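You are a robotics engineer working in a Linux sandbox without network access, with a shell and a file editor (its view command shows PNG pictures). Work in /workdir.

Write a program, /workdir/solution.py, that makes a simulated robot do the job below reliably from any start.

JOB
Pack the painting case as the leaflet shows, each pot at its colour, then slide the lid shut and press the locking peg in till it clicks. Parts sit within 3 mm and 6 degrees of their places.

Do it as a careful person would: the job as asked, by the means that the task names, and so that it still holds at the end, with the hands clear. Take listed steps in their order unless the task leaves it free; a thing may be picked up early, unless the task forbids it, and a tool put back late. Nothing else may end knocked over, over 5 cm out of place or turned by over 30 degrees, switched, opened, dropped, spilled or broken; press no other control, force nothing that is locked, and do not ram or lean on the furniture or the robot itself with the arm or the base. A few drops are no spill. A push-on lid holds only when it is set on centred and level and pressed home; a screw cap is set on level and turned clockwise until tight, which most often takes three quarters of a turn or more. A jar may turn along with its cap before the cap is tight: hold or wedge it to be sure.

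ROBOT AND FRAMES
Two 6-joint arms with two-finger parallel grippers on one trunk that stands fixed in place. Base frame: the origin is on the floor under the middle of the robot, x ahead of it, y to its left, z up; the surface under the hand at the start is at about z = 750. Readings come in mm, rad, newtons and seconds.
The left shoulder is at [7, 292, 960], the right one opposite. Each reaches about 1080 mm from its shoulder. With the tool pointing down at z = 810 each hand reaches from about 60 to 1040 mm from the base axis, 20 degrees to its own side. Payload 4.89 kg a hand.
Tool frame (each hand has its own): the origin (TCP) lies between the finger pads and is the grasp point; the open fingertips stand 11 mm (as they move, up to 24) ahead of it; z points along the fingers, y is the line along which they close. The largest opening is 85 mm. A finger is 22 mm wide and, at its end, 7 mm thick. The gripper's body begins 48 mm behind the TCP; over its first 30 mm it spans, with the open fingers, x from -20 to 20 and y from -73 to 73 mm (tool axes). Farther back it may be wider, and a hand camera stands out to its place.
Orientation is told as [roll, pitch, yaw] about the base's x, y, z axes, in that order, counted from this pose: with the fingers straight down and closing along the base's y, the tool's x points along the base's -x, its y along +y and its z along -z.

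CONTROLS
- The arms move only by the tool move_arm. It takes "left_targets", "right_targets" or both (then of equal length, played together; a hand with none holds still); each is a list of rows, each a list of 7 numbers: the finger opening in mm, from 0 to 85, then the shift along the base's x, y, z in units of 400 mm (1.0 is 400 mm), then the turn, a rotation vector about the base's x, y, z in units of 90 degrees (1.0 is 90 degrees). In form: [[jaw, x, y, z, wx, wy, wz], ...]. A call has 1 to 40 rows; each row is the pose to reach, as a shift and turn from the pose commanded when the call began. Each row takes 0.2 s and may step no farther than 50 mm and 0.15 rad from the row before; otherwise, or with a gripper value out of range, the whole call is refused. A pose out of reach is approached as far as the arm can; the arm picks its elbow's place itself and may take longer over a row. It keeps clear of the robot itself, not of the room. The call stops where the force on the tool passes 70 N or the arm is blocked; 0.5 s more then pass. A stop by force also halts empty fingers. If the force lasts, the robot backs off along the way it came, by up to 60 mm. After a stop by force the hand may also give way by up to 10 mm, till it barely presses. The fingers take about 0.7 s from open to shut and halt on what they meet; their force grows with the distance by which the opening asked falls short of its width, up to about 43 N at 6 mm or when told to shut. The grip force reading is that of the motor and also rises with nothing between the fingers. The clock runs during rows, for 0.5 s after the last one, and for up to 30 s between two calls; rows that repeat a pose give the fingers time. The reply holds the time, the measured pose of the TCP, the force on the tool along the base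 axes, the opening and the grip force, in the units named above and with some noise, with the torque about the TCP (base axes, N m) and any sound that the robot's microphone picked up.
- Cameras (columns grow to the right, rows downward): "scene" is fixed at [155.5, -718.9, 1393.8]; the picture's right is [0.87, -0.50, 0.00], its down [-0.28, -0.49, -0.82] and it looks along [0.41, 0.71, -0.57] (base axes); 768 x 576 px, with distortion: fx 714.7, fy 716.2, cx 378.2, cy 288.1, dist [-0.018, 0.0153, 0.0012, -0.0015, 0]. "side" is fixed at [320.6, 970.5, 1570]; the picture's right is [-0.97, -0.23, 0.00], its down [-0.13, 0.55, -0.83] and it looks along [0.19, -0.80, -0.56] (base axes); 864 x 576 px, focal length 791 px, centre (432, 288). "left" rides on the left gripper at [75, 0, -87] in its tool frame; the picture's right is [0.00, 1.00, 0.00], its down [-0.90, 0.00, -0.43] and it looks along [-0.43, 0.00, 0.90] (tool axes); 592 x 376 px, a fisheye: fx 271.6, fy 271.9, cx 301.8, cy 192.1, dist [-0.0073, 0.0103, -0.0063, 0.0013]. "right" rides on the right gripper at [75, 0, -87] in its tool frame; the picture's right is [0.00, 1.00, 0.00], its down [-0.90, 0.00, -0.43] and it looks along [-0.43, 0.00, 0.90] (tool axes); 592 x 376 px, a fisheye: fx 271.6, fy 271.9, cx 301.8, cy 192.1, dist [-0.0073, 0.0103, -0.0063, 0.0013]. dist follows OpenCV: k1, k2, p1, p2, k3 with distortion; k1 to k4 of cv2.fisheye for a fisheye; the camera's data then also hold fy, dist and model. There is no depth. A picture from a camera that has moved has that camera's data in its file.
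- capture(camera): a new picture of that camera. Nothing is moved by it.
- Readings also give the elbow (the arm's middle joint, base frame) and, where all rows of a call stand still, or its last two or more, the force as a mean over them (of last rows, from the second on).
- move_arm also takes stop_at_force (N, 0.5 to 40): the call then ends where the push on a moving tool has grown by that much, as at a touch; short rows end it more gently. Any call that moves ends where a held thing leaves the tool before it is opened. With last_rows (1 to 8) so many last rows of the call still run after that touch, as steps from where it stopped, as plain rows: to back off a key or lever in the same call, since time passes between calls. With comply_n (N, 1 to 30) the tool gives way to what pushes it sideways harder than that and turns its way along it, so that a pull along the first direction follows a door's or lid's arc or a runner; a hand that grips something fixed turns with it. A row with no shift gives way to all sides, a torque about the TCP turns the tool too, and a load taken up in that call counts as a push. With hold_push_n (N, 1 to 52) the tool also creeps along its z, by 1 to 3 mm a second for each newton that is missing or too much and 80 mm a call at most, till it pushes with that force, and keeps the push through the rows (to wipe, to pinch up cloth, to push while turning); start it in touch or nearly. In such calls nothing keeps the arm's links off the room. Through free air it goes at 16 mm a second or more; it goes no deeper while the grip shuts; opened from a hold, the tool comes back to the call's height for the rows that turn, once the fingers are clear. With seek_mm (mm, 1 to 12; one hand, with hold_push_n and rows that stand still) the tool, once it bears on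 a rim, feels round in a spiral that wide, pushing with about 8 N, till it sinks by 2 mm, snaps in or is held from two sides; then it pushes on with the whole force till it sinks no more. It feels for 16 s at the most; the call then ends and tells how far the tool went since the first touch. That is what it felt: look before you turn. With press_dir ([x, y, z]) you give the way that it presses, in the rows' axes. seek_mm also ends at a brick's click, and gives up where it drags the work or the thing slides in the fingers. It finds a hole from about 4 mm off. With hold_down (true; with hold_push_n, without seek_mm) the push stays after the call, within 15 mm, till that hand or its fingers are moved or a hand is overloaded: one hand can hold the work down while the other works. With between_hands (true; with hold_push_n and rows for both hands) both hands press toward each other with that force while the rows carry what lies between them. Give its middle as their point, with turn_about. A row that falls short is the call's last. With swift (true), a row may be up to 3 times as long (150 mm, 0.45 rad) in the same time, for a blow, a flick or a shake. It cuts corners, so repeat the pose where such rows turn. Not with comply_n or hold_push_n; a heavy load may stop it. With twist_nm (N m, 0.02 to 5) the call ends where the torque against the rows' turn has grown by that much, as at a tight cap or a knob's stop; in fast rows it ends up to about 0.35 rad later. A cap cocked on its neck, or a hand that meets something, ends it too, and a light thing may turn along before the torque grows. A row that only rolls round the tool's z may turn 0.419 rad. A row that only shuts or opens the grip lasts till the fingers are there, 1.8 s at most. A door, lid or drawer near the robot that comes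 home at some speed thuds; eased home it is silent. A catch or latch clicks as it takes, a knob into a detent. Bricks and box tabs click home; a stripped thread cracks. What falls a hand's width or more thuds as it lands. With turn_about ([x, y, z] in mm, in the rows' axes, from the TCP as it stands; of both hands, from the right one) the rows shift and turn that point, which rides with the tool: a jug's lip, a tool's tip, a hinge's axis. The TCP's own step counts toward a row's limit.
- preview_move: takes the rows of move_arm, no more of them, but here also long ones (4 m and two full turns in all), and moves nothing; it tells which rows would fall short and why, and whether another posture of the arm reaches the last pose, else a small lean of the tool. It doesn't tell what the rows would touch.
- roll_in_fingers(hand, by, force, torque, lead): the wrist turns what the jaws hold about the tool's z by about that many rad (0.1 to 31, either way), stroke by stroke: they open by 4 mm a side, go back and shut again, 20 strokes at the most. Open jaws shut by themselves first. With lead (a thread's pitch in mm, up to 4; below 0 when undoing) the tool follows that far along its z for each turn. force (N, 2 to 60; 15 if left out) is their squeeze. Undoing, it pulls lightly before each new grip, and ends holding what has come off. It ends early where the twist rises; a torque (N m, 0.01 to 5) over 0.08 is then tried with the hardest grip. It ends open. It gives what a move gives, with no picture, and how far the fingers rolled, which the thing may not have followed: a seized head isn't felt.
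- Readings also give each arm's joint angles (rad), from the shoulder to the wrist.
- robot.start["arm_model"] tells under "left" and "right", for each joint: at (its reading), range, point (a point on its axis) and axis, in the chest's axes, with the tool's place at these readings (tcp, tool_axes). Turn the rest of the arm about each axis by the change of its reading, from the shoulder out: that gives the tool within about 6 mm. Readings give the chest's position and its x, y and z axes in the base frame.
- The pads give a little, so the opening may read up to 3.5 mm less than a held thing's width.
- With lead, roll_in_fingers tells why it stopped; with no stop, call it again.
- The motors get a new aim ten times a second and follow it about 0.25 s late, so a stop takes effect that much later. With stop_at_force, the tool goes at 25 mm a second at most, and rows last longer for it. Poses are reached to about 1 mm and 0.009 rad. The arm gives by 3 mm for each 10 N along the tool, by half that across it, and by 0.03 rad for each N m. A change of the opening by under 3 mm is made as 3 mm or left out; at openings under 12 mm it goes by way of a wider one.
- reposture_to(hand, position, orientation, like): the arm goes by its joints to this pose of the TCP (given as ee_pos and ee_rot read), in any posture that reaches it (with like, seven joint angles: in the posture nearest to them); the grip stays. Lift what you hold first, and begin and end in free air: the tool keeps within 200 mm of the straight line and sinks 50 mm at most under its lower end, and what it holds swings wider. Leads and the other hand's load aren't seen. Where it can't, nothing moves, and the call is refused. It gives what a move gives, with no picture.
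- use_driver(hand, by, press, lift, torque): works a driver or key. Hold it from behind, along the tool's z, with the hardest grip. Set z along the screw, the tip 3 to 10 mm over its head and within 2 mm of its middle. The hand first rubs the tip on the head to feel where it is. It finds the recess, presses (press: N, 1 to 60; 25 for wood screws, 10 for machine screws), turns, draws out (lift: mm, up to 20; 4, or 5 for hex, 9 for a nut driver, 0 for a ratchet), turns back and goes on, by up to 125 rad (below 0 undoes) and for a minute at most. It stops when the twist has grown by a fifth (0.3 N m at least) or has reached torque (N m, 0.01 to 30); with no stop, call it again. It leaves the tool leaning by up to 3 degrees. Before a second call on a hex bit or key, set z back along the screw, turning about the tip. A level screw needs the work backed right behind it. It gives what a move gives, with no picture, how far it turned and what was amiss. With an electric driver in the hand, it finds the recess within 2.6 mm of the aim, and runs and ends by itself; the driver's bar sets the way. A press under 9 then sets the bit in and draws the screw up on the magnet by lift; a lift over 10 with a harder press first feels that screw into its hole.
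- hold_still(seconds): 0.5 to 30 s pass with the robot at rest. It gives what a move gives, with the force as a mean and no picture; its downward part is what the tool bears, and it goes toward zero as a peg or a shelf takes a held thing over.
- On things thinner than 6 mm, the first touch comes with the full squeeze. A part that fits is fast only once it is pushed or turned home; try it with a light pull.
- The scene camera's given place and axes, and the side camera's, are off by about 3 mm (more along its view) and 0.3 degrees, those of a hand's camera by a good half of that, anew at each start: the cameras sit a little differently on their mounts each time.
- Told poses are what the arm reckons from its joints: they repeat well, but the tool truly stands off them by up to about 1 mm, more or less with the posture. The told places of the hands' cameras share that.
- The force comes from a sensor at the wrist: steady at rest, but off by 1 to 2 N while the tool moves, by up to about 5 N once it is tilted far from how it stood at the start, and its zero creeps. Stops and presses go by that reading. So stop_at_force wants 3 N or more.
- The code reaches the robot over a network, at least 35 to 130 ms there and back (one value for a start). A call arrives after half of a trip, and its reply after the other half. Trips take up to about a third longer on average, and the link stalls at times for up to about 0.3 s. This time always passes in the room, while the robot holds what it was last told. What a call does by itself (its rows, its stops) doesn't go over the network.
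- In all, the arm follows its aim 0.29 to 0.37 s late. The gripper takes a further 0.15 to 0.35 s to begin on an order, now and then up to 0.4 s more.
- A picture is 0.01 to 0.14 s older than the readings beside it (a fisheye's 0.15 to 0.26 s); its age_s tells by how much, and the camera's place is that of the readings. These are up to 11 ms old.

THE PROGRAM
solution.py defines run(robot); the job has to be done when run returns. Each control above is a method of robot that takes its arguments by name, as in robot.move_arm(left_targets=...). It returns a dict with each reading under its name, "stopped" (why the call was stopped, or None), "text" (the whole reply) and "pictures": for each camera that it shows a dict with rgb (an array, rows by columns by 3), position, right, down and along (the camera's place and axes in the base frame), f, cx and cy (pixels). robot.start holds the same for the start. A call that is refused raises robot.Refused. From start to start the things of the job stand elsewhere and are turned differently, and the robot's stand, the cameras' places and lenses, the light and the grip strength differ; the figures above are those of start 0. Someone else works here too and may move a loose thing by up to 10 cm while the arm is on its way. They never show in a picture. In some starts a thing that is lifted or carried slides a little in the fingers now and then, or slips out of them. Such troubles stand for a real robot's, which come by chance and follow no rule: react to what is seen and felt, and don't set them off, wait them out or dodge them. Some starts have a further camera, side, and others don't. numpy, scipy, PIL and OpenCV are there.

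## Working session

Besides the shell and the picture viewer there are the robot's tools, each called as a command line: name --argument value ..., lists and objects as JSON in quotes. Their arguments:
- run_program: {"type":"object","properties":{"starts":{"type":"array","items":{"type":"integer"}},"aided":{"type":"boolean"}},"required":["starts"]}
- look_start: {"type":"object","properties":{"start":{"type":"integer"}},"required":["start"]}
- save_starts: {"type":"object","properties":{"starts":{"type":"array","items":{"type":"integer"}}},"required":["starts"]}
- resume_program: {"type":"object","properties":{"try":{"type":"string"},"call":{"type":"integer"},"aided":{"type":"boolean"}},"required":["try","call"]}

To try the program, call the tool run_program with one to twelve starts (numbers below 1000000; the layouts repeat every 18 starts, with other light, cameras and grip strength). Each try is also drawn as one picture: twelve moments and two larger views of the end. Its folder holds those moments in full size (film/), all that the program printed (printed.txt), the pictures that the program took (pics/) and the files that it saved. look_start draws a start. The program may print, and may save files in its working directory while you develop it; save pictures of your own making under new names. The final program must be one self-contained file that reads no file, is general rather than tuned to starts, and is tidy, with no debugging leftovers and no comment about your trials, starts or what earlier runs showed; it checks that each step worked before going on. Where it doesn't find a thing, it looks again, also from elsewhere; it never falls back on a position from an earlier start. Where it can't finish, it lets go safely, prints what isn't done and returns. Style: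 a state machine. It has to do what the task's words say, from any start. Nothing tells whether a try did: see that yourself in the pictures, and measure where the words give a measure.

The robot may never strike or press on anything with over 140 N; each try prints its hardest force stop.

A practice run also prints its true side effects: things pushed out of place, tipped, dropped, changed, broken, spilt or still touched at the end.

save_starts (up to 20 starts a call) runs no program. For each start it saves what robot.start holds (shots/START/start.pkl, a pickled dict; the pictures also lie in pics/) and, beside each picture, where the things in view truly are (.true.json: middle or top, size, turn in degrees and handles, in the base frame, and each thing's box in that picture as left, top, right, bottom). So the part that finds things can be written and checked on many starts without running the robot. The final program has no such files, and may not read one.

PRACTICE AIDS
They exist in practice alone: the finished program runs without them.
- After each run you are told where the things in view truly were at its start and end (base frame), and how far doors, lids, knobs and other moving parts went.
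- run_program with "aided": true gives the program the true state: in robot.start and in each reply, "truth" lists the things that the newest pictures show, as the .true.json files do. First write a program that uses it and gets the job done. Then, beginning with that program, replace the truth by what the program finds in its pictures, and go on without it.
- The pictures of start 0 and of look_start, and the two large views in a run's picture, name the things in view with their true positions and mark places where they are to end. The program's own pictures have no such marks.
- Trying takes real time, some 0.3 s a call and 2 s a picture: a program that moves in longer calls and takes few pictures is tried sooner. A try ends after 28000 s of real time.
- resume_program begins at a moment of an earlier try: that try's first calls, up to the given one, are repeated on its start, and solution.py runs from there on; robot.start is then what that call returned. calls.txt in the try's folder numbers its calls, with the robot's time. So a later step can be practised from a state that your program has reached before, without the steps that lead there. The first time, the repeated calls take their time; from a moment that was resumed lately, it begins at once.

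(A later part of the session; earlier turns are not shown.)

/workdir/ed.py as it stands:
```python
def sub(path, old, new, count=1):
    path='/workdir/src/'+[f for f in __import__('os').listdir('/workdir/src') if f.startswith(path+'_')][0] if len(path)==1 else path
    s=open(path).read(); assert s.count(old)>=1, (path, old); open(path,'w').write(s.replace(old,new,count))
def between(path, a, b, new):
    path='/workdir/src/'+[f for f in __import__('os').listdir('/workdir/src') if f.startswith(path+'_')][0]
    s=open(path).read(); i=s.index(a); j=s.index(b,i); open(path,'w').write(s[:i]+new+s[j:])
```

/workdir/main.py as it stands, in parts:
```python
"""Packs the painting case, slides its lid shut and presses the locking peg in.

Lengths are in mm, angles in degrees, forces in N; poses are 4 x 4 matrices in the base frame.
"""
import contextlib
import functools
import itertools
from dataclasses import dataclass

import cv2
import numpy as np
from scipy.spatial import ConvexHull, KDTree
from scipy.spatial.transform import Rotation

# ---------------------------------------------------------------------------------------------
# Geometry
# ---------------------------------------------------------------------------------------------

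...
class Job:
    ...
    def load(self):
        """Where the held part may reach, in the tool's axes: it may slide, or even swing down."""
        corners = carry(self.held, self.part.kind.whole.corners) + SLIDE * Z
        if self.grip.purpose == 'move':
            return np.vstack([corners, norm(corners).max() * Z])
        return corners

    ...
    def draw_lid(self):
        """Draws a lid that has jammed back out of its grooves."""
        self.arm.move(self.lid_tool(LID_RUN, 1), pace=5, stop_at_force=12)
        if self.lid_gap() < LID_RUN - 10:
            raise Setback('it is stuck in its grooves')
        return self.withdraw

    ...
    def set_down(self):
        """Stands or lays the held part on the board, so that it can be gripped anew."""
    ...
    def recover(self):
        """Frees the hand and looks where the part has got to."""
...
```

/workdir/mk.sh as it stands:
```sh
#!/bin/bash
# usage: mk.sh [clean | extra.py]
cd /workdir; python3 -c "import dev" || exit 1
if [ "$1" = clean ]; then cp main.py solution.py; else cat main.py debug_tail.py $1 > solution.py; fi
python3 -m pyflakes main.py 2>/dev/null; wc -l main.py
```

```bash
cd /workdir && awk '/^> search candle/{f=1} f' runs/038_start107/log.txt | cut -c1-170 | sed -n 12,75p
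```

```text
  #134 257.5 l1 p[-114.23  256.44   35.5 ] r[ 0.    0.29 89.78] F[0.5, 0.1, 0.8] T[-0.04, 0.08, 0.03] w22.0   
> lift candle 
> align candle 
  #135 259.3 l5 p[-114.23  256.34   91.3 ] r[ 0.    0.29 89.78] F[0.1, 0.2, -0.9] T[-0.06, 0.02, 0.01] w22.0   
  #136 263.5 l17 p[ 31.97 -18.76  90.3 ] r[-8.88 -0.11 90.13] F[0.4, 1.2, -0.4] T[-0.2, 0.05, 0.01] w22.0   
  #137 capture left 
    fit white 0.84 [-0.04 -0.74 -0.01] [-0.   -0.   -0.23]
    fit white 0.84 [-0.18 -0.74 -0.34] [ 0.    0.28 -0.24]
    case 0.96 [ 0.66  0.35  0.01 -0.22]
> insert candle 
  #138 265.0 l3 p[ 31.71 -30.61  63.28] r[-9.   -0.11 89.61] F[0.8, 0.9, -0.6] T[-0.16, 0.1, 0.03] w22.0   
  #139 267.9 l10 p[ 31.71 -30.71  41.68] r[-9.    0.   89.61] F[0.7, 1.0, 1.2] T[-0.21, 0.09, 0.03] w21.6 {'stop_at_force': 4} stopped in row 10 (left hand): the force on
> release candle 
  #140 269.2 l1 p[ 31.21 -30.71  41.18] r[-8.88  0.   89.61] F[-1.7, 1.4, -0.3] T[-0.18, 0.14, 0.05] w30.0   
  #141 270.6 l3 p[ 25.91 -30.51  76.38] r[-9.    0.   89.61] F[0.8, 0.3, -0.2] T[-0.04, 0.1, 0.02] w30.4   
> search candle 
> locate candle 
  #142 272.8 l1 p[ 26.01 -30.41  81.58] r[-9.    0.   89.61] F[0.5, 0.5, -0.1] T[-0.1, 0.08, 0.02] w30.4   
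  #143 274.7 l6 p[-38.29 -39.21 105.28] r[-18.22  -0.29  89.61] F[1.0, 1.5, -0.2] T[-0.25, 0.15, -0.02] w85.2   
  #144 capture left 
    best white 1 4 0.86 [ 37.31 -38.11  24.91] z[ 0.01  1.   -0.03] x[ 0.3  -0.03 -0.95]
  #145 281.0 l19 p[ 43.01 -72.91  94.98] r[ 0.11 21.89 14.09] F[-0.4, -1.6, 1.4] T[0.25, -0.11, -0.11] w30.8   
  #146 capture left 
    best white 2 6 0.82 [ 37.31 -38.17  24.84] z[ 0.    1.   -0.02] x[ 0.18 -0.02 -0.98]
  #147 287.7 l19 p[ 16.01 -39.31  87.78] r[-17.88   0.    89.61] F[1.1, 0.9, -0.2] T[-0.16, 0.15, 0.01] w27.6   
  #148 capture left 
    best white 3 6 0.83 [ 37.39 -38.07  24.75] z[ 0.    1.   -0.02] x[ 0.06 -0.02 -1.  ]
> grasp candle 
  #149 292.9 l10 p[ 30.31 -39.11  44.68] r[-17.88   0.    89.61] F[0.8, 1.5, -0.1] T[-0.25, 0.12, 0.0] w27.6 {'stop_at_force': 5}  
  #150 294.4 l1 p[ 30.11 -39.01  44.68] r[-17.88   0.    89.61] F[-0.6, 1.4, 0.2] T[-0.25, 0.08, 0.02] w21.6   
> lift candle 
  #151 296.2 l5 p[ 30.21 -39.21  57.18] r[-17.99   0.    89.61] F[0.9, 1.5, -0.8] T[-0.25, 0.12, 0.0] w21.6   
  #152 298.0 l5 p[ 30.11 -39.41  68.38] r[-17.88   0.    89.61] F[0.7, 1.1, -0.9] T[-0.2, 0.08, 0.0] w21.6   
  #153 299.8 l5 p[ 30.41 -39.21  80.78] r[-17.88   0.    89.61] F[0.5, 1.1, -1.0] T[-0.19, 0.08, 0.01] w21.6   
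  #154 301.5 l5 p[ 30.31 -38.91  92.58] r[-17.88   0.    89.61] F[1.0, 1.4, -0.8] T[-0.24, 0.12, 0.0] w21.6   
  #155 303.3 l5 p[ 30.31 -39.01 104.18] r[-17.88   0.    89.61] F[0.8, 1.6, -1.0] T[-0.26, 0.11, -0.01] w21.6   
  #156 305.1 l5 p[ 30.31 -39.21 116.78] r[-17.88   0.    89.61] F[0.8, 1.2, -1.1] T[-0.22, 0.1, -0.01] w21.6   
  #157 306.8 l5 p[ 30.41 -39.01 128.58] r[-17.88   0.    89.61] F[1.1, 1.3, -0.8] T[-0.2, 0.15, -0.02] w21.6   
> set_down candle 
  #158 311.2 l18 p[-79.59 229.29 131.88] r[-0.11 -0.11  0.  ] F[0.6, 0.2, 0.1] T[-0.04, 0.07, 0.01] w21.6   
  #159 capture left 
  #160 314.9 l14 p[-35.59 346.39 132.28] r[ 0.11 -0.4  99.81] F[0.2, 0.1, 0.1] T[-0.04, 0.03, 0.0] w21.6   
  #161 323.7 l40 p[-35.89 345.99  33.28] r[ 0.11 -0.4  99.81] F[0.6, 0.1, -0.2] T[-0.04, 0.08, 0.03] w21.6 {'stop_at_force': 4}  
  #162 324.9 l2 p[-35.89 346.09  31.68] r[ 0.11 -0.17 99.81] F[0.3, 0.7, 0.7] T[-0.18, 0.01, 0.04] w21.6 {'stop_at_force': 4} stopped in row 2 (left hand): the force on t
  #163 326.2 l1 p[-35.99 346.09  31.68] r[ 0.11 -0.17 99.81] F[0.3, 0.5, 0.1] T[-0.1, 0.04, 0.04] w29.6   
  #164 327.6 l3 p[-35.89 346.09  66.48] r[ 0.11 -0.17 99.81] F[0.2, 0.3, 0.3] T[-0.05, 0.05, 0.01] w29.6   
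> search candle 
> locate candle 
  #165 328.6 l1 p[-35.99 346.19  78.68] r[ 0.11 -0.17 99.81] F[0.5, 1.0, 0.2] T[-0.17, 0.08, 0.02] w29.6   
  #166 330.6 l6 p[-91.19 345.29 113.48] r[  0.     0.97 100.21] F[0.7, 0.0, 0.1] T[-0.01, 0.1, 0.02] w84.8   
  #167 capture left 
    best white 1 4 0.96 [-35.18 347.28  10.01] z[-0.17  0.99 -0.02] x[-0.25 -0.06 -0.97]
  #168 332.9 l6 p[-35.19 355.39  78.08] r[-0.23  0.8  99.87] F[-0.3, 0.0, 0.4] T[-0.01, -0.04, 0.02] w36.0   
  #169 capture left 
    best white 2 6 0.94 [-35.25 347.3   10.03] z[-0.17  0.99 -0.01] x[-0.11 -0.03 -0.99]
> grasp candle 
  #170 336.5 l11 p[-35.59 354.49  28.38] r[-0.11  0.8  99.87] F[0.3, 0.2, 0.7] T[-0.04, 0.05, 0.02] w36.0 {'stop_at_force': 5}  
  #171 337.9 l1 p[-35.59 354.59  28.28] r[-0.23  0.8  99.87] F[0.1, 0.5, 0.8] T[-0.07, 0.04, 0.02] w21.6   
> lift candle 
> align candle 
  #172 339.9 l6 p[-35.39 354.89  92.38] r[-0.11  0.8  99.87] F[0.2, 0.2, -0.5] T[-0.05, 0.04, 0.01] w21.6   
  #173 344.6 l20 p[ 32.31 -19.81  91.08] r[-9.11  0.4  90.07] F[0.5, 1.3, -0.4] T[-0.21, 0.07, 0.02] w21.6   
  #174 capture left 
    fit white 0.8 [-0.05 -0.61 -0.02] [ 0.   -0.02 -0.09]
```

```bash
cd /workdir && cat > e.py <<'EOF'
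from ed import *
sub('a', '''"""Packs the painting case, slides its lid shut and presses the locking peg in.

''', '''"""Packs the painting case, slides its lid shut and presses the locking peg in.

The case and the parts are found by fitting their outlines to the hand cameras' pictures. A state
machine (Job) then takes one part after the other, in the leaflet's order:

    find_case > calibrate > choose, till no part is left > finish
    choose > [review] > search > locate > grasp > lift > align, and then for
        a rib:                  enter_rib > release
        a pot, candle or brush: insert > release
        the lid:                enter_lid > slide_lid > release
        the peg:                insert > press_peg > [tamp_peg]
    and on to check > note_packed > choose

A part that does not go in is tried again after withdraw or draw_lid. One that lies badly is first
brought into a better place by drag or set_down. Any other setback leads to recover.

''')
EOF
python3 e.py && ./mk.sh clean && awk 'length>100' solution.py | wc -l && grep -n -i -E 'open\(|pickle|debug|trial|truth|start [0-9]|TODO' solution.py; grep -n '#' solution.py | grep -v -- '-----' | cut -c1-130; cmp main.py solution.py
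```

```text
1857 main.py
0
30:# Geometry
177:# The kit. Case axes: x across, y from the low front wall to the pots, z up from the underside.
207:    body: Solid                 # what has the part's colour
208:    rests: list                 # (rotation, height of the origin) for each way it may rest
211:    plain: Solid = None         # pieces of another colour that stick out of the body
212:    marks: Solid = None         # pieces of another colour that are seen against the body
236:BRUSH_REVERSED = pose((0, 0, 34), UPSIDE_DOWN)     # leaves its handle where it is
247:# Ranges of hue, saturation and brightness (the board's is 1), once the board is made grey.
281:# Pictures
284:STEEP = 46                  # the largest angle from the vertical at which parts are looked for
458:# Finding the case
484:CASE_SEEN = 0.6             # the share of these edges that a picture has to show
604:# Finding the parts
608:EDGE_BLUR = 0.3             # by how many pixels blur may swell or shrink a part
768:# The arms
773:AIM_STEP = np.array([0.65] * 3 + [0.35] * 3)    # the arm stands this far off its aim at most
882:# Where the parts belong and how they are gripped
888:    width: float            # between the fingers
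889:    tip: tuple              # the fingertips in the part's axes (a rod's: above and along it)
890:    spare: float = 14       # by how much the fingers open wider on their way down
891:    inspect: tuple = (0, 12)    # from its place to where it is seen against a plain ground
892:    depth: float = 0        # from the first possible touch down to the seat
893:    push: float = 4         # with which it is set in
894:    caught: float = 0       # it is in its place's hold once it is this near to the seat
895:    search: tuple = ()      # shifts in the case's axes to try when it lands beside its place
898:LID_RUN = 240               # from where the lid's nose is held over the front wall till it is shut
899:LID_LIFTS = (0.8, 2, -0.4, 0.8)     # above the grooves' floors, from one attempt to the next
910:# A rib barely fits between the rails, so one corner goes first and leans on its rail: the shift
911:# towards that rail, the height above the seat and the tilt.
914:# Grips on a part that has fallen over: the fingertips along its axis and beside it, the hand's
915:# lean from that side towards the part's top, the width, and what is to be done with the part.
921:AMPLE_ROOM = 5              # around the fingers
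923:MOVE_COST = 3.5             # the room that it is worth not to have to move a part first
931:    place: np.ndarray       # in the case's axes
932:    yaws: tuple             # of the hand that may set it in, in the case's axes
985:    opening: float          # of the fingers on their way down
986:    purpose: str            # pack, or set down on the board: move, stand or lay
987:    top: np.ndarray         # what is to point up when the part is set down, in the tool's axes
989:    room: float = 0         # the least gap between the open fingers and anything else
1109:# The job. Each state is a method that returns the next state.
1113:SLIDE = 6                   # by how much a part may sink in the fingers on its way
1114:SEATED = 2.5                # a part that stops higher than this above its seat is in doubt
1115:HEAVIEST_PART = 2.4         # less than the case weighs
1139:        self.sightings = {tint: [] for tint in TINTS}   # the loose parts' poses as last seen
1140:        self.mirages = {tint: [] for tint in TINTS}     # sightings that a closer look disproved
1141:        self.bare = np.zeros(len(BOARD_GRID), bool)     # where the board was seen to be free
1142:        self.review_due = False     # whether the packed parts are to be looked over
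1143:        self.whereabouts = None     # the pose of the part in work, as last seen
1144:        self.grip = None            # how it is to be gripped
1146:        self.tare = 0               # what the hand bears without it
1147:        self.held = None            # its pose in the tool's axes
1148:        self.misses = 0             # how often it failed to go in since it was gripped
1512:            # A pot can't lean down in its well, though it seems to against the coloured ring.
1670:        # The hand gives way after a stop and takes the lid along, so it leans on once more.
```

run_program --starts '[94,95,96,97,98,99,100,101]'

```text
start 94: the program ran to its end; ended at 386 s after 207 calls; force stops 0; side effects: none; picture: runs/039_start94/film.png
truly, at the start (base frame, mm): notched rib middle [730.0, 125.0, 772.0], turned -90.0 degrees; notched rib middle [730.0, 175.0, 772.0], turned -90.0 degrees; blank candle middle [547.0, 179.0, 778.0], turned 0.0 degrees; blank candle middle [599.0, 179.0, 778.0], turned 0.0 degrees; kit brush middle [785.0, -314.0, 777.0], turned 180.0 degrees; red paint pot middle [590.0, -327.0, 774.0], turned -164.0 degrees; green paint pot middle [690.0, -241.0, 774.0], turned 51.0 degrees; blue paint pot middle [719.0, -424.0, 774.0], turned 149.0 degrees; yellow paint pot middle [613.0, -238.0, 774.0], turned 16.0 degrees; sliding lid middle [570.0, -83.0, 777.0], turned -90.0 degrees; locking peg middle [491.0, -289.0, 766.0], turned -7.0 degrees; case kit board middle [670.0, -65.0, 764.0], turned -90.0 degrees; painting case middle [715.0, -69.0, 783.0], turned -90.0 degrees
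truly, at the end (base frame, mm): notched rib middle [716.0, -134.0, 777.0], turned -90.0 degrees; notched rib middle [715.0, -68.0, 777.0], turned -90.0 degrees; blank candle middle [681.0, -104.0, 784.0], turned -180.0 degrees; blank candle middle [751.0, -105.0, 784.0], turned 0.0 degrees; kit brush middle [716.0, -103.0, 785.0], turned -180.0 degrees; red paint pot middle [738.0, 30.0, 779.0], turned -165.0 degrees; green paint pot middle [739.0, -3.0, 779.0], turned 52.0 degrees; blue paint pot middle [690.0, 29.0, 779.0], turned 149.0 degrees; yellow paint pot middle [691.0, -4.0, 779.0], turned 15.0 degrees; sliding lid middle [716.0, -70.0, 808.0], turned -90.0 degrees; locking peg middle [716.0, -183.0, 802.0], turned -7.0 degrees; painting case middle [715.0, -66.0, 783.0], turned -90.0 degrees; case kit board middle [670.0, -63.0, 764.0], turned -90.0 degrees; tea towel middle [922.0, 550.0, 753.0], its own corners [[1036.0, 717.0, 751.0], [1031.0, 715.0, 753.0], [1032.0, 708.0, 754.0], [1032.0, 704.0, 756.0]], 26% lying open
The case is packed, shut and locked.

start 95: the program ran to its end; ended at 381 s after 207 calls; force stops 0; side effects: none; picture: runs/039_start95/film.png
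truly, at the start (base frame, mm): notched rib middle [630.0, 175.0, 772.0], turned -90.0 degrees; notched rib middle [630.0, 225.0, 772.0], turned -90.0 degrees; blank candle middle [447.0, 229.0, 778.0], turned 0.0 degrees; blank candle middle [499.0, 229.0, 778.0], turned 0.0 degrees; kit brush middle [685.0, -264.0, 777.0], turned 180.0 degrees; red paint pot middle [501.0, -353.0, 774.0], turned -174.0 degrees; green paint pot middle [569.0, -174.0, 774.0], turned -109.0 degrees; blue paint pot middle [653.0, -304.0, 774.0], turned 175.0 degrees; yellow paint pot middle [491.0, -261.0, 774.0], turned -134.0 degrees; sliding lid middle [470.0, -33.0, 777.0], turned -90.0 degrees; locking peg middle [423.0, -212.0, 775.0], turned -151.0 degrees; painting case middle [615.0, -19.0, 783.0], turned -90.0 degrees; case kit board middle [570.0, -15.0, 764.0], turned -90.0 degrees; case leaflet middle [889.0, -26.0, 883.0], turned -88.0 degrees
truly, at the end (base frame, mm): notched rib middle [614.0, -85.0, 777.0], turned -90.0 degrees; notched rib middle [614.0, -19.0, 777.0], turned -90.0 degrees; blank candle middle [579.0, -55.0, 784.0], turned 180.0 degrees; blank candle middle [649.0, -55.0, 784.0], turned 0.0 degrees; kit brush middle [614.0, -52.0, 785.0], turned 180.0 degrees; red paint pot middle [637.0, 79.0, 779.0], turned -170.0 degrees; green paint pot middle [638.0, 45.0, 779.0], turned -108.0 degrees; blue paint pot middle [590.0, 79.0, 779.0], turned -135.0 degrees; yellow paint pot middle [590.0, 45.0, 779.0], turned -134.0 degrees; sliding lid middle [614.0, -20.0, 808.0], turned -90.0 degrees; locking peg middle [614.0, -134.0, 802.0], turned -148.0 degrees; painting case middle [614.0, -17.0, 783.0], turned -90.0 degrees; case kit board middle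 [570.0, -13.0, 764.0], turned -90.0 degrees; tea towel middle [822.0, 600.0, 753.0], its own corners [[936.0, 767.0, 751.0], [931.0, 765.0, 753.0], [932.0, 758.0, 754.0], [932.0, 754.0, 756.0]], 26% lying open
The case is packed, shut and locked.

start 96: the program ran to its end; ended at 382 s after 205 calls; force stops 0; side effects: none; picture: runs/039_start96/film.png
truly, at the start (base frame, mm): notched rib middle [530.0, 75.0, 772.0], turned -90.0 degrees; notched rib middle [530.0, 125.0, 772.0], turned -90.0 degrees; blank candle middle [347.0, 129.0, 778.0], turned 0.0 degrees; blank candle middle [399.0, 129.0, 778.0], turned 0.0 degrees; kit brush middle [586.0, -364.0, 777.0], turned -180.0 degrees; red paint pot middle [492.0, -371.0, 774.0], turned 4.0 degrees; green paint pot middle [524.0, -278.0, 774.0], turned -177.0 degrees; blue paint pot middle [552.0, -466.0, 774.0], turned 115.0 degrees; yellow paint pot middle [435.0, -322.0, 774.0], turned -22.0 degrees; sliding lid middle [370.0, -133.0, 777.0], turned -90.0 degrees; locking peg middle [327.0, -334.0, 775.0], turned 25.0 degrees; painting case middle [515.0, -119.0, 783.0], turned -90.0 degrees; case kit board middle [470.0, -115.0, 764.0], turned -90.0 degrees; case leaflet middle [787.0, -69.0, 883.0], turned -87.0 degrees
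truly, at the end (base frame, mm): notched rib middle [515.0, -184.0, 777.0], turned -90.0 degrees; notched rib middle [515.0, -118.0, 777.0], turned -90.0 degrees; blank candle middle [480.0, -154.0, 784.0], turned -180.0 degrees; blank candle middle [550.0, -154.0, 784.0], turned 0.0 degrees; kit brush middle [515.0, -152.0, 785.0], turned -180.0 degrees; red paint pot middle [538.0, -20.0, 779.0], turned 5.0 degrees; green paint pot middle [539.0, -54.0, 779.0], turned -177.0 degrees; blue paint pot middle [490.0, -20.0, 779.0], turned 116.0 degrees; yellow paint pot middle [491.0, -54.0, 779.0], turned -22.0 degrees; sliding lid middle [515.0, -120.0, 808.0], turned -90.0 degrees; locking peg middle [515.0, -233.0, 802.0], turned 25.0 degrees; painting case middle [515.0, -116.0, 783.0], turned -90.0 degrees; case kit board middle [470.0, -113.0, 764.0], turned -90.0 degrees; tea towel middle [721.0, 500.0, 753.0], its own corners [[836.0, 667.0, 751.0], [831.0, 665.0, 753.0], [832.0, 659.0, 754.0], [832.0, 654.0, 756.0]], 26% lying open
The case is packed, shut and locked.

start 97: the program ran to its end; ended at 386 s after 205 calls; force stops 0; side effects: none; picture: runs/039_start97/film.png
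truly, at the start (base frame, mm): notched rib middle [630.0, 275.0, 772.0], turned -90.0 degrees; notched rib middle [630.0, 325.0, 772.0], turned -90.0 degrees; blank candle middle [447.0, 329.0, 778.0], turned 0.0 degrees; blank candle middle [499.0, 329.0, 778.0], turned 0.0 degrees; kit brush middle [685.0, -164.0, 777.0], turned 180.0 degrees; red paint pot middle [567.0, -273.0, 774.0], turned 31.0 degrees; green paint pot middle [603.0, -82.0, 774.0], turned 117.0 degrees; blue paint pot middle [607.0, -196.0, 774.0], turned 42.0 degrees; yellow paint pot middle [528.0, -154.0, 774.0], turned 107.0 degrees; sliding lid middle [470.0, 67.0, 777.0], turned -90.0 degrees; locking peg middle [408.0, -163.0, 775.0], turned 27.0 degrees; painting case middle [615.0, 81.0, 783.0], turned -90.0 degrees; case kit board middle [570.0, 85.0, 764.0], turned -90.0 degrees; case leaflet middle [876.0, 25.0, 883.0], turned -97.0 degrees
truly, at the end (base frame, mm): notched rib middle [615.0, 15.0, 777.0], turned -90.0 degrees; notched rib middle [615.0, 82.0, 777.0], turned -90.0 degrees; blank candle middle [581.0, 45.0, 784.0], turned -180.0 degrees; blank candle middle [650.0, 45.0, 784.0], turned 0.0 degrees; kit brush middle [615.0, 47.0, 785.0], turned -180.0 degrees; red paint pot middle [639.0, 179.0, 779.0], turned 31.0 degrees; green paint pot middle [639.0, 145.0, 779.0], turned 118.0 degrees; blue paint pot middle [591.0, 179.0, 779.0], turned 41.0 degrees; yellow paint pot middle [591.0, 145.0, 779.0], turned 107.0 degrees; sliding lid middle [615.0, 80.0, 808.0], turned -90.0 degrees; locking peg middle [615.0, -34.0, 802.0], turned 28.0 degrees; painting case middle [615.0, 83.0, 783.0], turned -90.0 degrees; case kit board middle [570.0, 87.0, 764.0],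 turned -90.0 degrees; tea towel middle [822.0, 700.0, 753.0], its own corners [[936.0, 867.0, 751.0], [931.0, 865.0, 753.0], [932.0, 858.0, 754.0], [932.0, 854.0, 756.0]], 26% lying open
The case is packed, shut and locked.

start 98: the program ran to its end; ended at 366 s after 205 calls; force stops 0; side effects: none; picture: runs/039_start98/film.png
truly, at the start (base frame, mm): notched rib middle [530.0, 225.0, 772.0], turned -90.0 degrees; notched rib middle [530.0, 275.0, 772.0], turned -90.0 degrees; blank candle middle [347.0, 279.0, 778.0], turned 0.0 degrees; blank candle middle [399.0, 279.0, 778.0], turned 0.0 degrees; kit brush middle [585.0, -214.0, 777.0], turned -180.0 degrees; red paint pot middle [392.0, -212.0, 774.0], turned 134.0 degrees; green paint pot middle [501.0, -131.0, 774.0], turned -46.0 degrees; blue paint pot middle [528.0, -287.0, 774.0], turned 93.0 degrees; yellow paint pot middle [396.0, -134.0, 774.0], turned 80.0 degrees; sliding lid middle [370.0, 17.0, 777.0], turned -90.0 degrees; locking peg middle [295.0, -176.0, 766.0], turned 165.0 degrees; case leaflet middle [785.0, 97.0, 883.0], turned -88.0 degrees; painting case middle [515.0, 31.0, 783.0], turned -90.0 degrees; case kit board middle [470.0, 35.0, 764.0], turned -90.0 degrees
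truly, at the end (base frame, mm): notched rib middle [514.0, -34.0, 777.0], turned -90.0 degrees; notched rib middle [514.0, 32.0, 777.0], turned -90.0 degrees; blank candle middle [480.0, -4.0, 784.0], turned -180.0 degrees; blank candle middle [550.0, -4.0, 784.0], turned 0.0 degrees; kit brush middle [514.0, -1.0, 785.0], turned 180.0 degrees; red paint pot middle [538.0, 130.0, 779.0], turned 134.0 degrees; green paint pot middle [538.0, 97.0, 779.0], turned -46.0 degrees; blue paint pot middle [490.0, 131.0, 779.0], turned 94.0 degrees; yellow paint pot middle [490.0, 96.0, 779.0], turned 80.0 degrees; sliding lid middle [515.0, 31.0, 808.0], turned -90.0 degrees; locking peg middle [515.0, -82.0, 802.0], turned 166.0 degrees; painting case middle [515.0, 35.0, 783.0], turned -90.0 degrees; case kit board middle [470.0, 38.0, 764.0], turned -90.0 degrees; tea towel middle [721.0, 650.0, 753.0], its own corners [[835.0, 817.0, 751.0], [831.0, 815.0, 753.0], [832.0, 809.0, 754.0], [832.0, 804.0, 756.0]], 26% lying open
The case is packed, shut and locked.

start 99: the program ran to its end; ended at 386 s after 212 calls; force stops 0; side effects: none; picture: runs/039_start99/film.png
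truly, at the start (base frame, mm): notched rib middle [680.0, 175.0, 772.0], turned -90.0 degrees; notched rib middle [680.0, 225.0, 772.0], turned -90.0 degrees; blank candle middle [497.0, 229.0, 778.0], turned 0.0 degrees; blank candle middle [549.0, 229.0, 778.0], turned 0.0 degrees; kit brush middle [735.0, -264.0, 777.0], turned 180.0 degrees; red paint pot middle [578.0, -362.0, 774.0], turned 25.0 degrees; green paint pot middle [690.0, -178.0, 774.0], turned 25.0 degrees; blue paint pot middle [665.0, -275.0, 774.0], turned -90.0 degrees; yellow paint pot middle [636.0, -198.0, 774.0], turned -153.0 degrees; sliding lid middle [520.0, -33.0, 777.0], turned -90.0 degrees; locking peg middle [456.0, -219.0, 775.0], turned -69.0 degrees; painting case middle [665.0, -19.0, 783.0], turned -90.0 degrees; case kit board middle [620.0, -15.0, 764.0], turned -90.0 degrees; case leaflet middle [923.0, -65.0, 883.0], turned -86.0 degrees
truly, at the end (base frame, mm): notched rib middle [664.0, -85.0, 777.0], turned -90.0 degrees; notched rib middle [664.0, -19.0, 777.0], turned -90.0 degrees; blank candle middle [630.0, -56.0, 784.0], turned -180.0 degrees; blank candle middle [699.0, -56.0, 784.0], turned 0.0 degrees; kit brush middle [664.0, -54.0, 785.0], turned -180.0 degrees; red paint pot middle [689.0, 78.0, 779.0], turned 25.0 degrees; green paint pot middle [689.0, 45.0, 779.0], turned 25.0 degrees; blue paint pot middle [641.0, 78.0, 779.0], turned -90.0 degrees; yellow paint pot middle [641.0, 44.0, 779.0], turned -153.0 degrees; sliding lid middle [664.0, -21.0, 808.0], turned -90.0 degrees; locking peg middle [665.0, -134.0, 802.0], turned -70.0 degrees; painting case middle [664.0, -17.0, 783.0], turned -90.0 degrees; case kit board middle [620.0, -14.0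, 764.0], turned -90.0 degrees; tea towel middle [872.0, 600.0, 753.0], its own corners [[986.0, 767.0, 751.0], [981.0, 765.0, 753.0], [982.0, 758.0, 754.0], [982.0, 754.0, 756.0]], 26% lying open
The case is packed, shut and locked.

start 100: the program ran to its end; ended at 372 s after 205 calls; force stops 0; side effects: none; picture: runs/039_start100/film.png
truly, at the start (base frame, mm): notched rib middle [580.0, 125.0, 772.0], turned -90.0 degrees; notched rib middle [580.0, 175.0, 772.0], turned -90.0 degrees; blank candle middle [397.0, 179.0, 778.0], turned 0.0 degrees; blank candle middle [449.0, 179.0, 778.0], turned 0.0 degrees; kit brush middle [636.0, -314.0, 777.0], turned -180.0 degrees; red paint pot middle [492.0, -302.0, 774.0], turned -77.0 degrees; green paint pot middle [558.0, -274.0, 774.0], turned 88.0 degrees; blue paint pot middle [555.0, -369.0, 774.0], turned 92.0 degrees; yellow paint pot middle [500.0, -255.0, 774.0], turned -90.0 degrees; sliding lid middle [420.0, -83.0, 777.0], turned -90.0 degrees; locking peg middle [352.0, -265.0, 775.0], turned -161.0 degrees; painting case middle [565.0, -69.0, 783.0], turned -90.0 degrees; case kit board middle [520.0, -65.0, 764.0], turned -90.0 degrees; case leaflet middle [813.0, -95.0, 883.0], turned -86.0 degrees
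truly, at the end (base frame, mm): notched rib middle [566.0, -134.0, 777.0], turned -90.0 degrees; notched rib middle [566.0, -68.0, 777.0], turned -90.0 degrees; blank candle middle [531.0, -105.0, 784.0], turned -180.0 degrees; blank candle middle [601.0, -105.0, 784.0], turned 0.0 degrees; kit brush middle [566.0, -103.0, 785.0], turned -180.0 degrees; red paint pot middle [589.0, 30.0, 779.0], turned -78.0 degrees; green paint pot middle [589.0, -4.0, 779.0], turned 87.0 degrees; blue paint pot middle [541.0, 30.0, 779.0], turned 93.0 degrees; yellow paint pot middle [541.0, -4.0, 779.0], turned -90.0 degrees; sliding lid middle [565.0, -70.0, 808.0], turned -90.0 degrees; locking peg middle [565.0, -183.0, 802.0], turned -163.0 degrees; painting case middle [565.0, -66.0, 783.0], turned -90.0 degrees; case kit board middle [520.0, -63.0, 764.0], turned -90.0 degrees; tea towel middle [771.0, 550.0, 753.0], its own corners [[885.0, 717.0, 751.0], [881.0, 715.0, 753.0], [882.0, 709.0, 754.0], [882.0, 704.0, 756.0]], 26% lying open
The case is packed, shut and locked.

start 101: the program ran to its end; ended at 372 s after 205 calls; force stops 0; side effects: none; picture: runs/039_start101/film.png
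truly, at the start (base frame, mm): notched rib middle [630.0, 175.0, 772.0], turned -90.0 degrees; notched rib middle [630.0, 225.0, 772.0], turned -90.0 degrees; blank candle middle [447.0, 229.0, 778.0], turned 0.0 degrees; blank candle middle [499.0, 229.0, 778.0], turned 0.0 degrees; kit brush middle [685.0, -264.0, 777.0], turned 180.0 degrees; red paint pot middle [505.0, -364.0, 774.0], turned -30.0 degrees; green paint pot middle [599.0, -219.0, 774.0], turned -166.0 degrees; blue paint pot middle [612.0, -334.0, 774.0], turned -105.0 degrees; yellow paint pot middle [497.0, -207.0, 774.0], turned 145.0 degrees; sliding lid middle [470.0, -33.0, 777.0], turned -90.0 degrees; locking peg middle [479.0, -253.0, 775.0], turned 8.0 degrees; painting case middle [615.0, -19.0, 783.0], turned -90.0 degrees; case kit board middle [570.0, -15.0, 764.0], turned -90.0 degrees
truly, at the end (base frame, mm): notched rib middle [615.0, -85.0, 777.0], turned -90.0 degrees; notched rib middle [615.0, -19.0, 777.0], turned -90.0 degrees; blank candle middle [581.0, -56.0, 784.0], turned 180.0 degrees; blank candle middle [650.0, -55.0, 784.0], turned 0.0 degrees; kit brush middle [615.0, -53.0, 785.0], turned 180.0 degrees; red paint pot middle [639.0, 78.0, 779.0], turned -31.0 degrees; green paint pot middle [639.0, 44.0, 779.0], turned -167.0 degrees; blue paint pot middle [591.0, 78.0, 779.0], turned -105.0 degrees; yellow paint pot middle [591.0, 45.0, 779.0], turned 146.0 degrees; sliding lid middle [615.0, -20.0, 808.0], turned -90.0 degrees; locking peg middle [615.0, -134.0, 802.0], turned 8.0 degrees; painting case middle [615.0, -17.0, 783.0], turned -90.0 degrees; case kit board middle [570.0, -14.0, 764.0], turned -90.0 degrees; tea towel middle [822.0, 600.0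, 753.0], its own corners [[936.0, 767.0, 751.0], [931.0, 765.0, 753.0], [932.0, 758.0, 754.0], [932.0, 754.0, 756.0]], 26% lying open
The case is packed, shut and locked.
```

```bash
cd /workdir && cat > pre_lid.py <<'EOF'
"""montage of the review picture (before the lid) and the last picture of each run"""
import sys,glob,json,cv2,numpy as np
T=[]
for d in sorted(sum([glob.glob(f'runs/{a}*') for a in sys.argv[1:]],[])):
    P=sorted(glob.glob(d+'/pics/*.png'),key=lambda p:int(p.split('/')[-1].split('_')[0])); best=None
    for p in P[4:]:
        j=json.load(open(p[:-4]+'.json')); z=j['position'][2]
        if abs(z-(759+140+87))<4 and abs(j['right'][0])>0.95: best=p
    im=cv2.imread(best)[20:330,171:431].copy(); cv2.putText(im,d.split('start')[1],(4,18),0,.6,(255,255,255),2); T.append(im)
T+=[T[0]*0]*(-len(T)%4)
cv2.imwrite('a.png',np.vstack([np.hstack(T[i:i+4]) for i in range(0,len(T),4)]))
EOF
python3 pre_lid.py 039; ls runs/039_start94/pics | head -5
```

```text
000_left.json
000_left.png
000_right.json
000_right.png
000_scene.json
```

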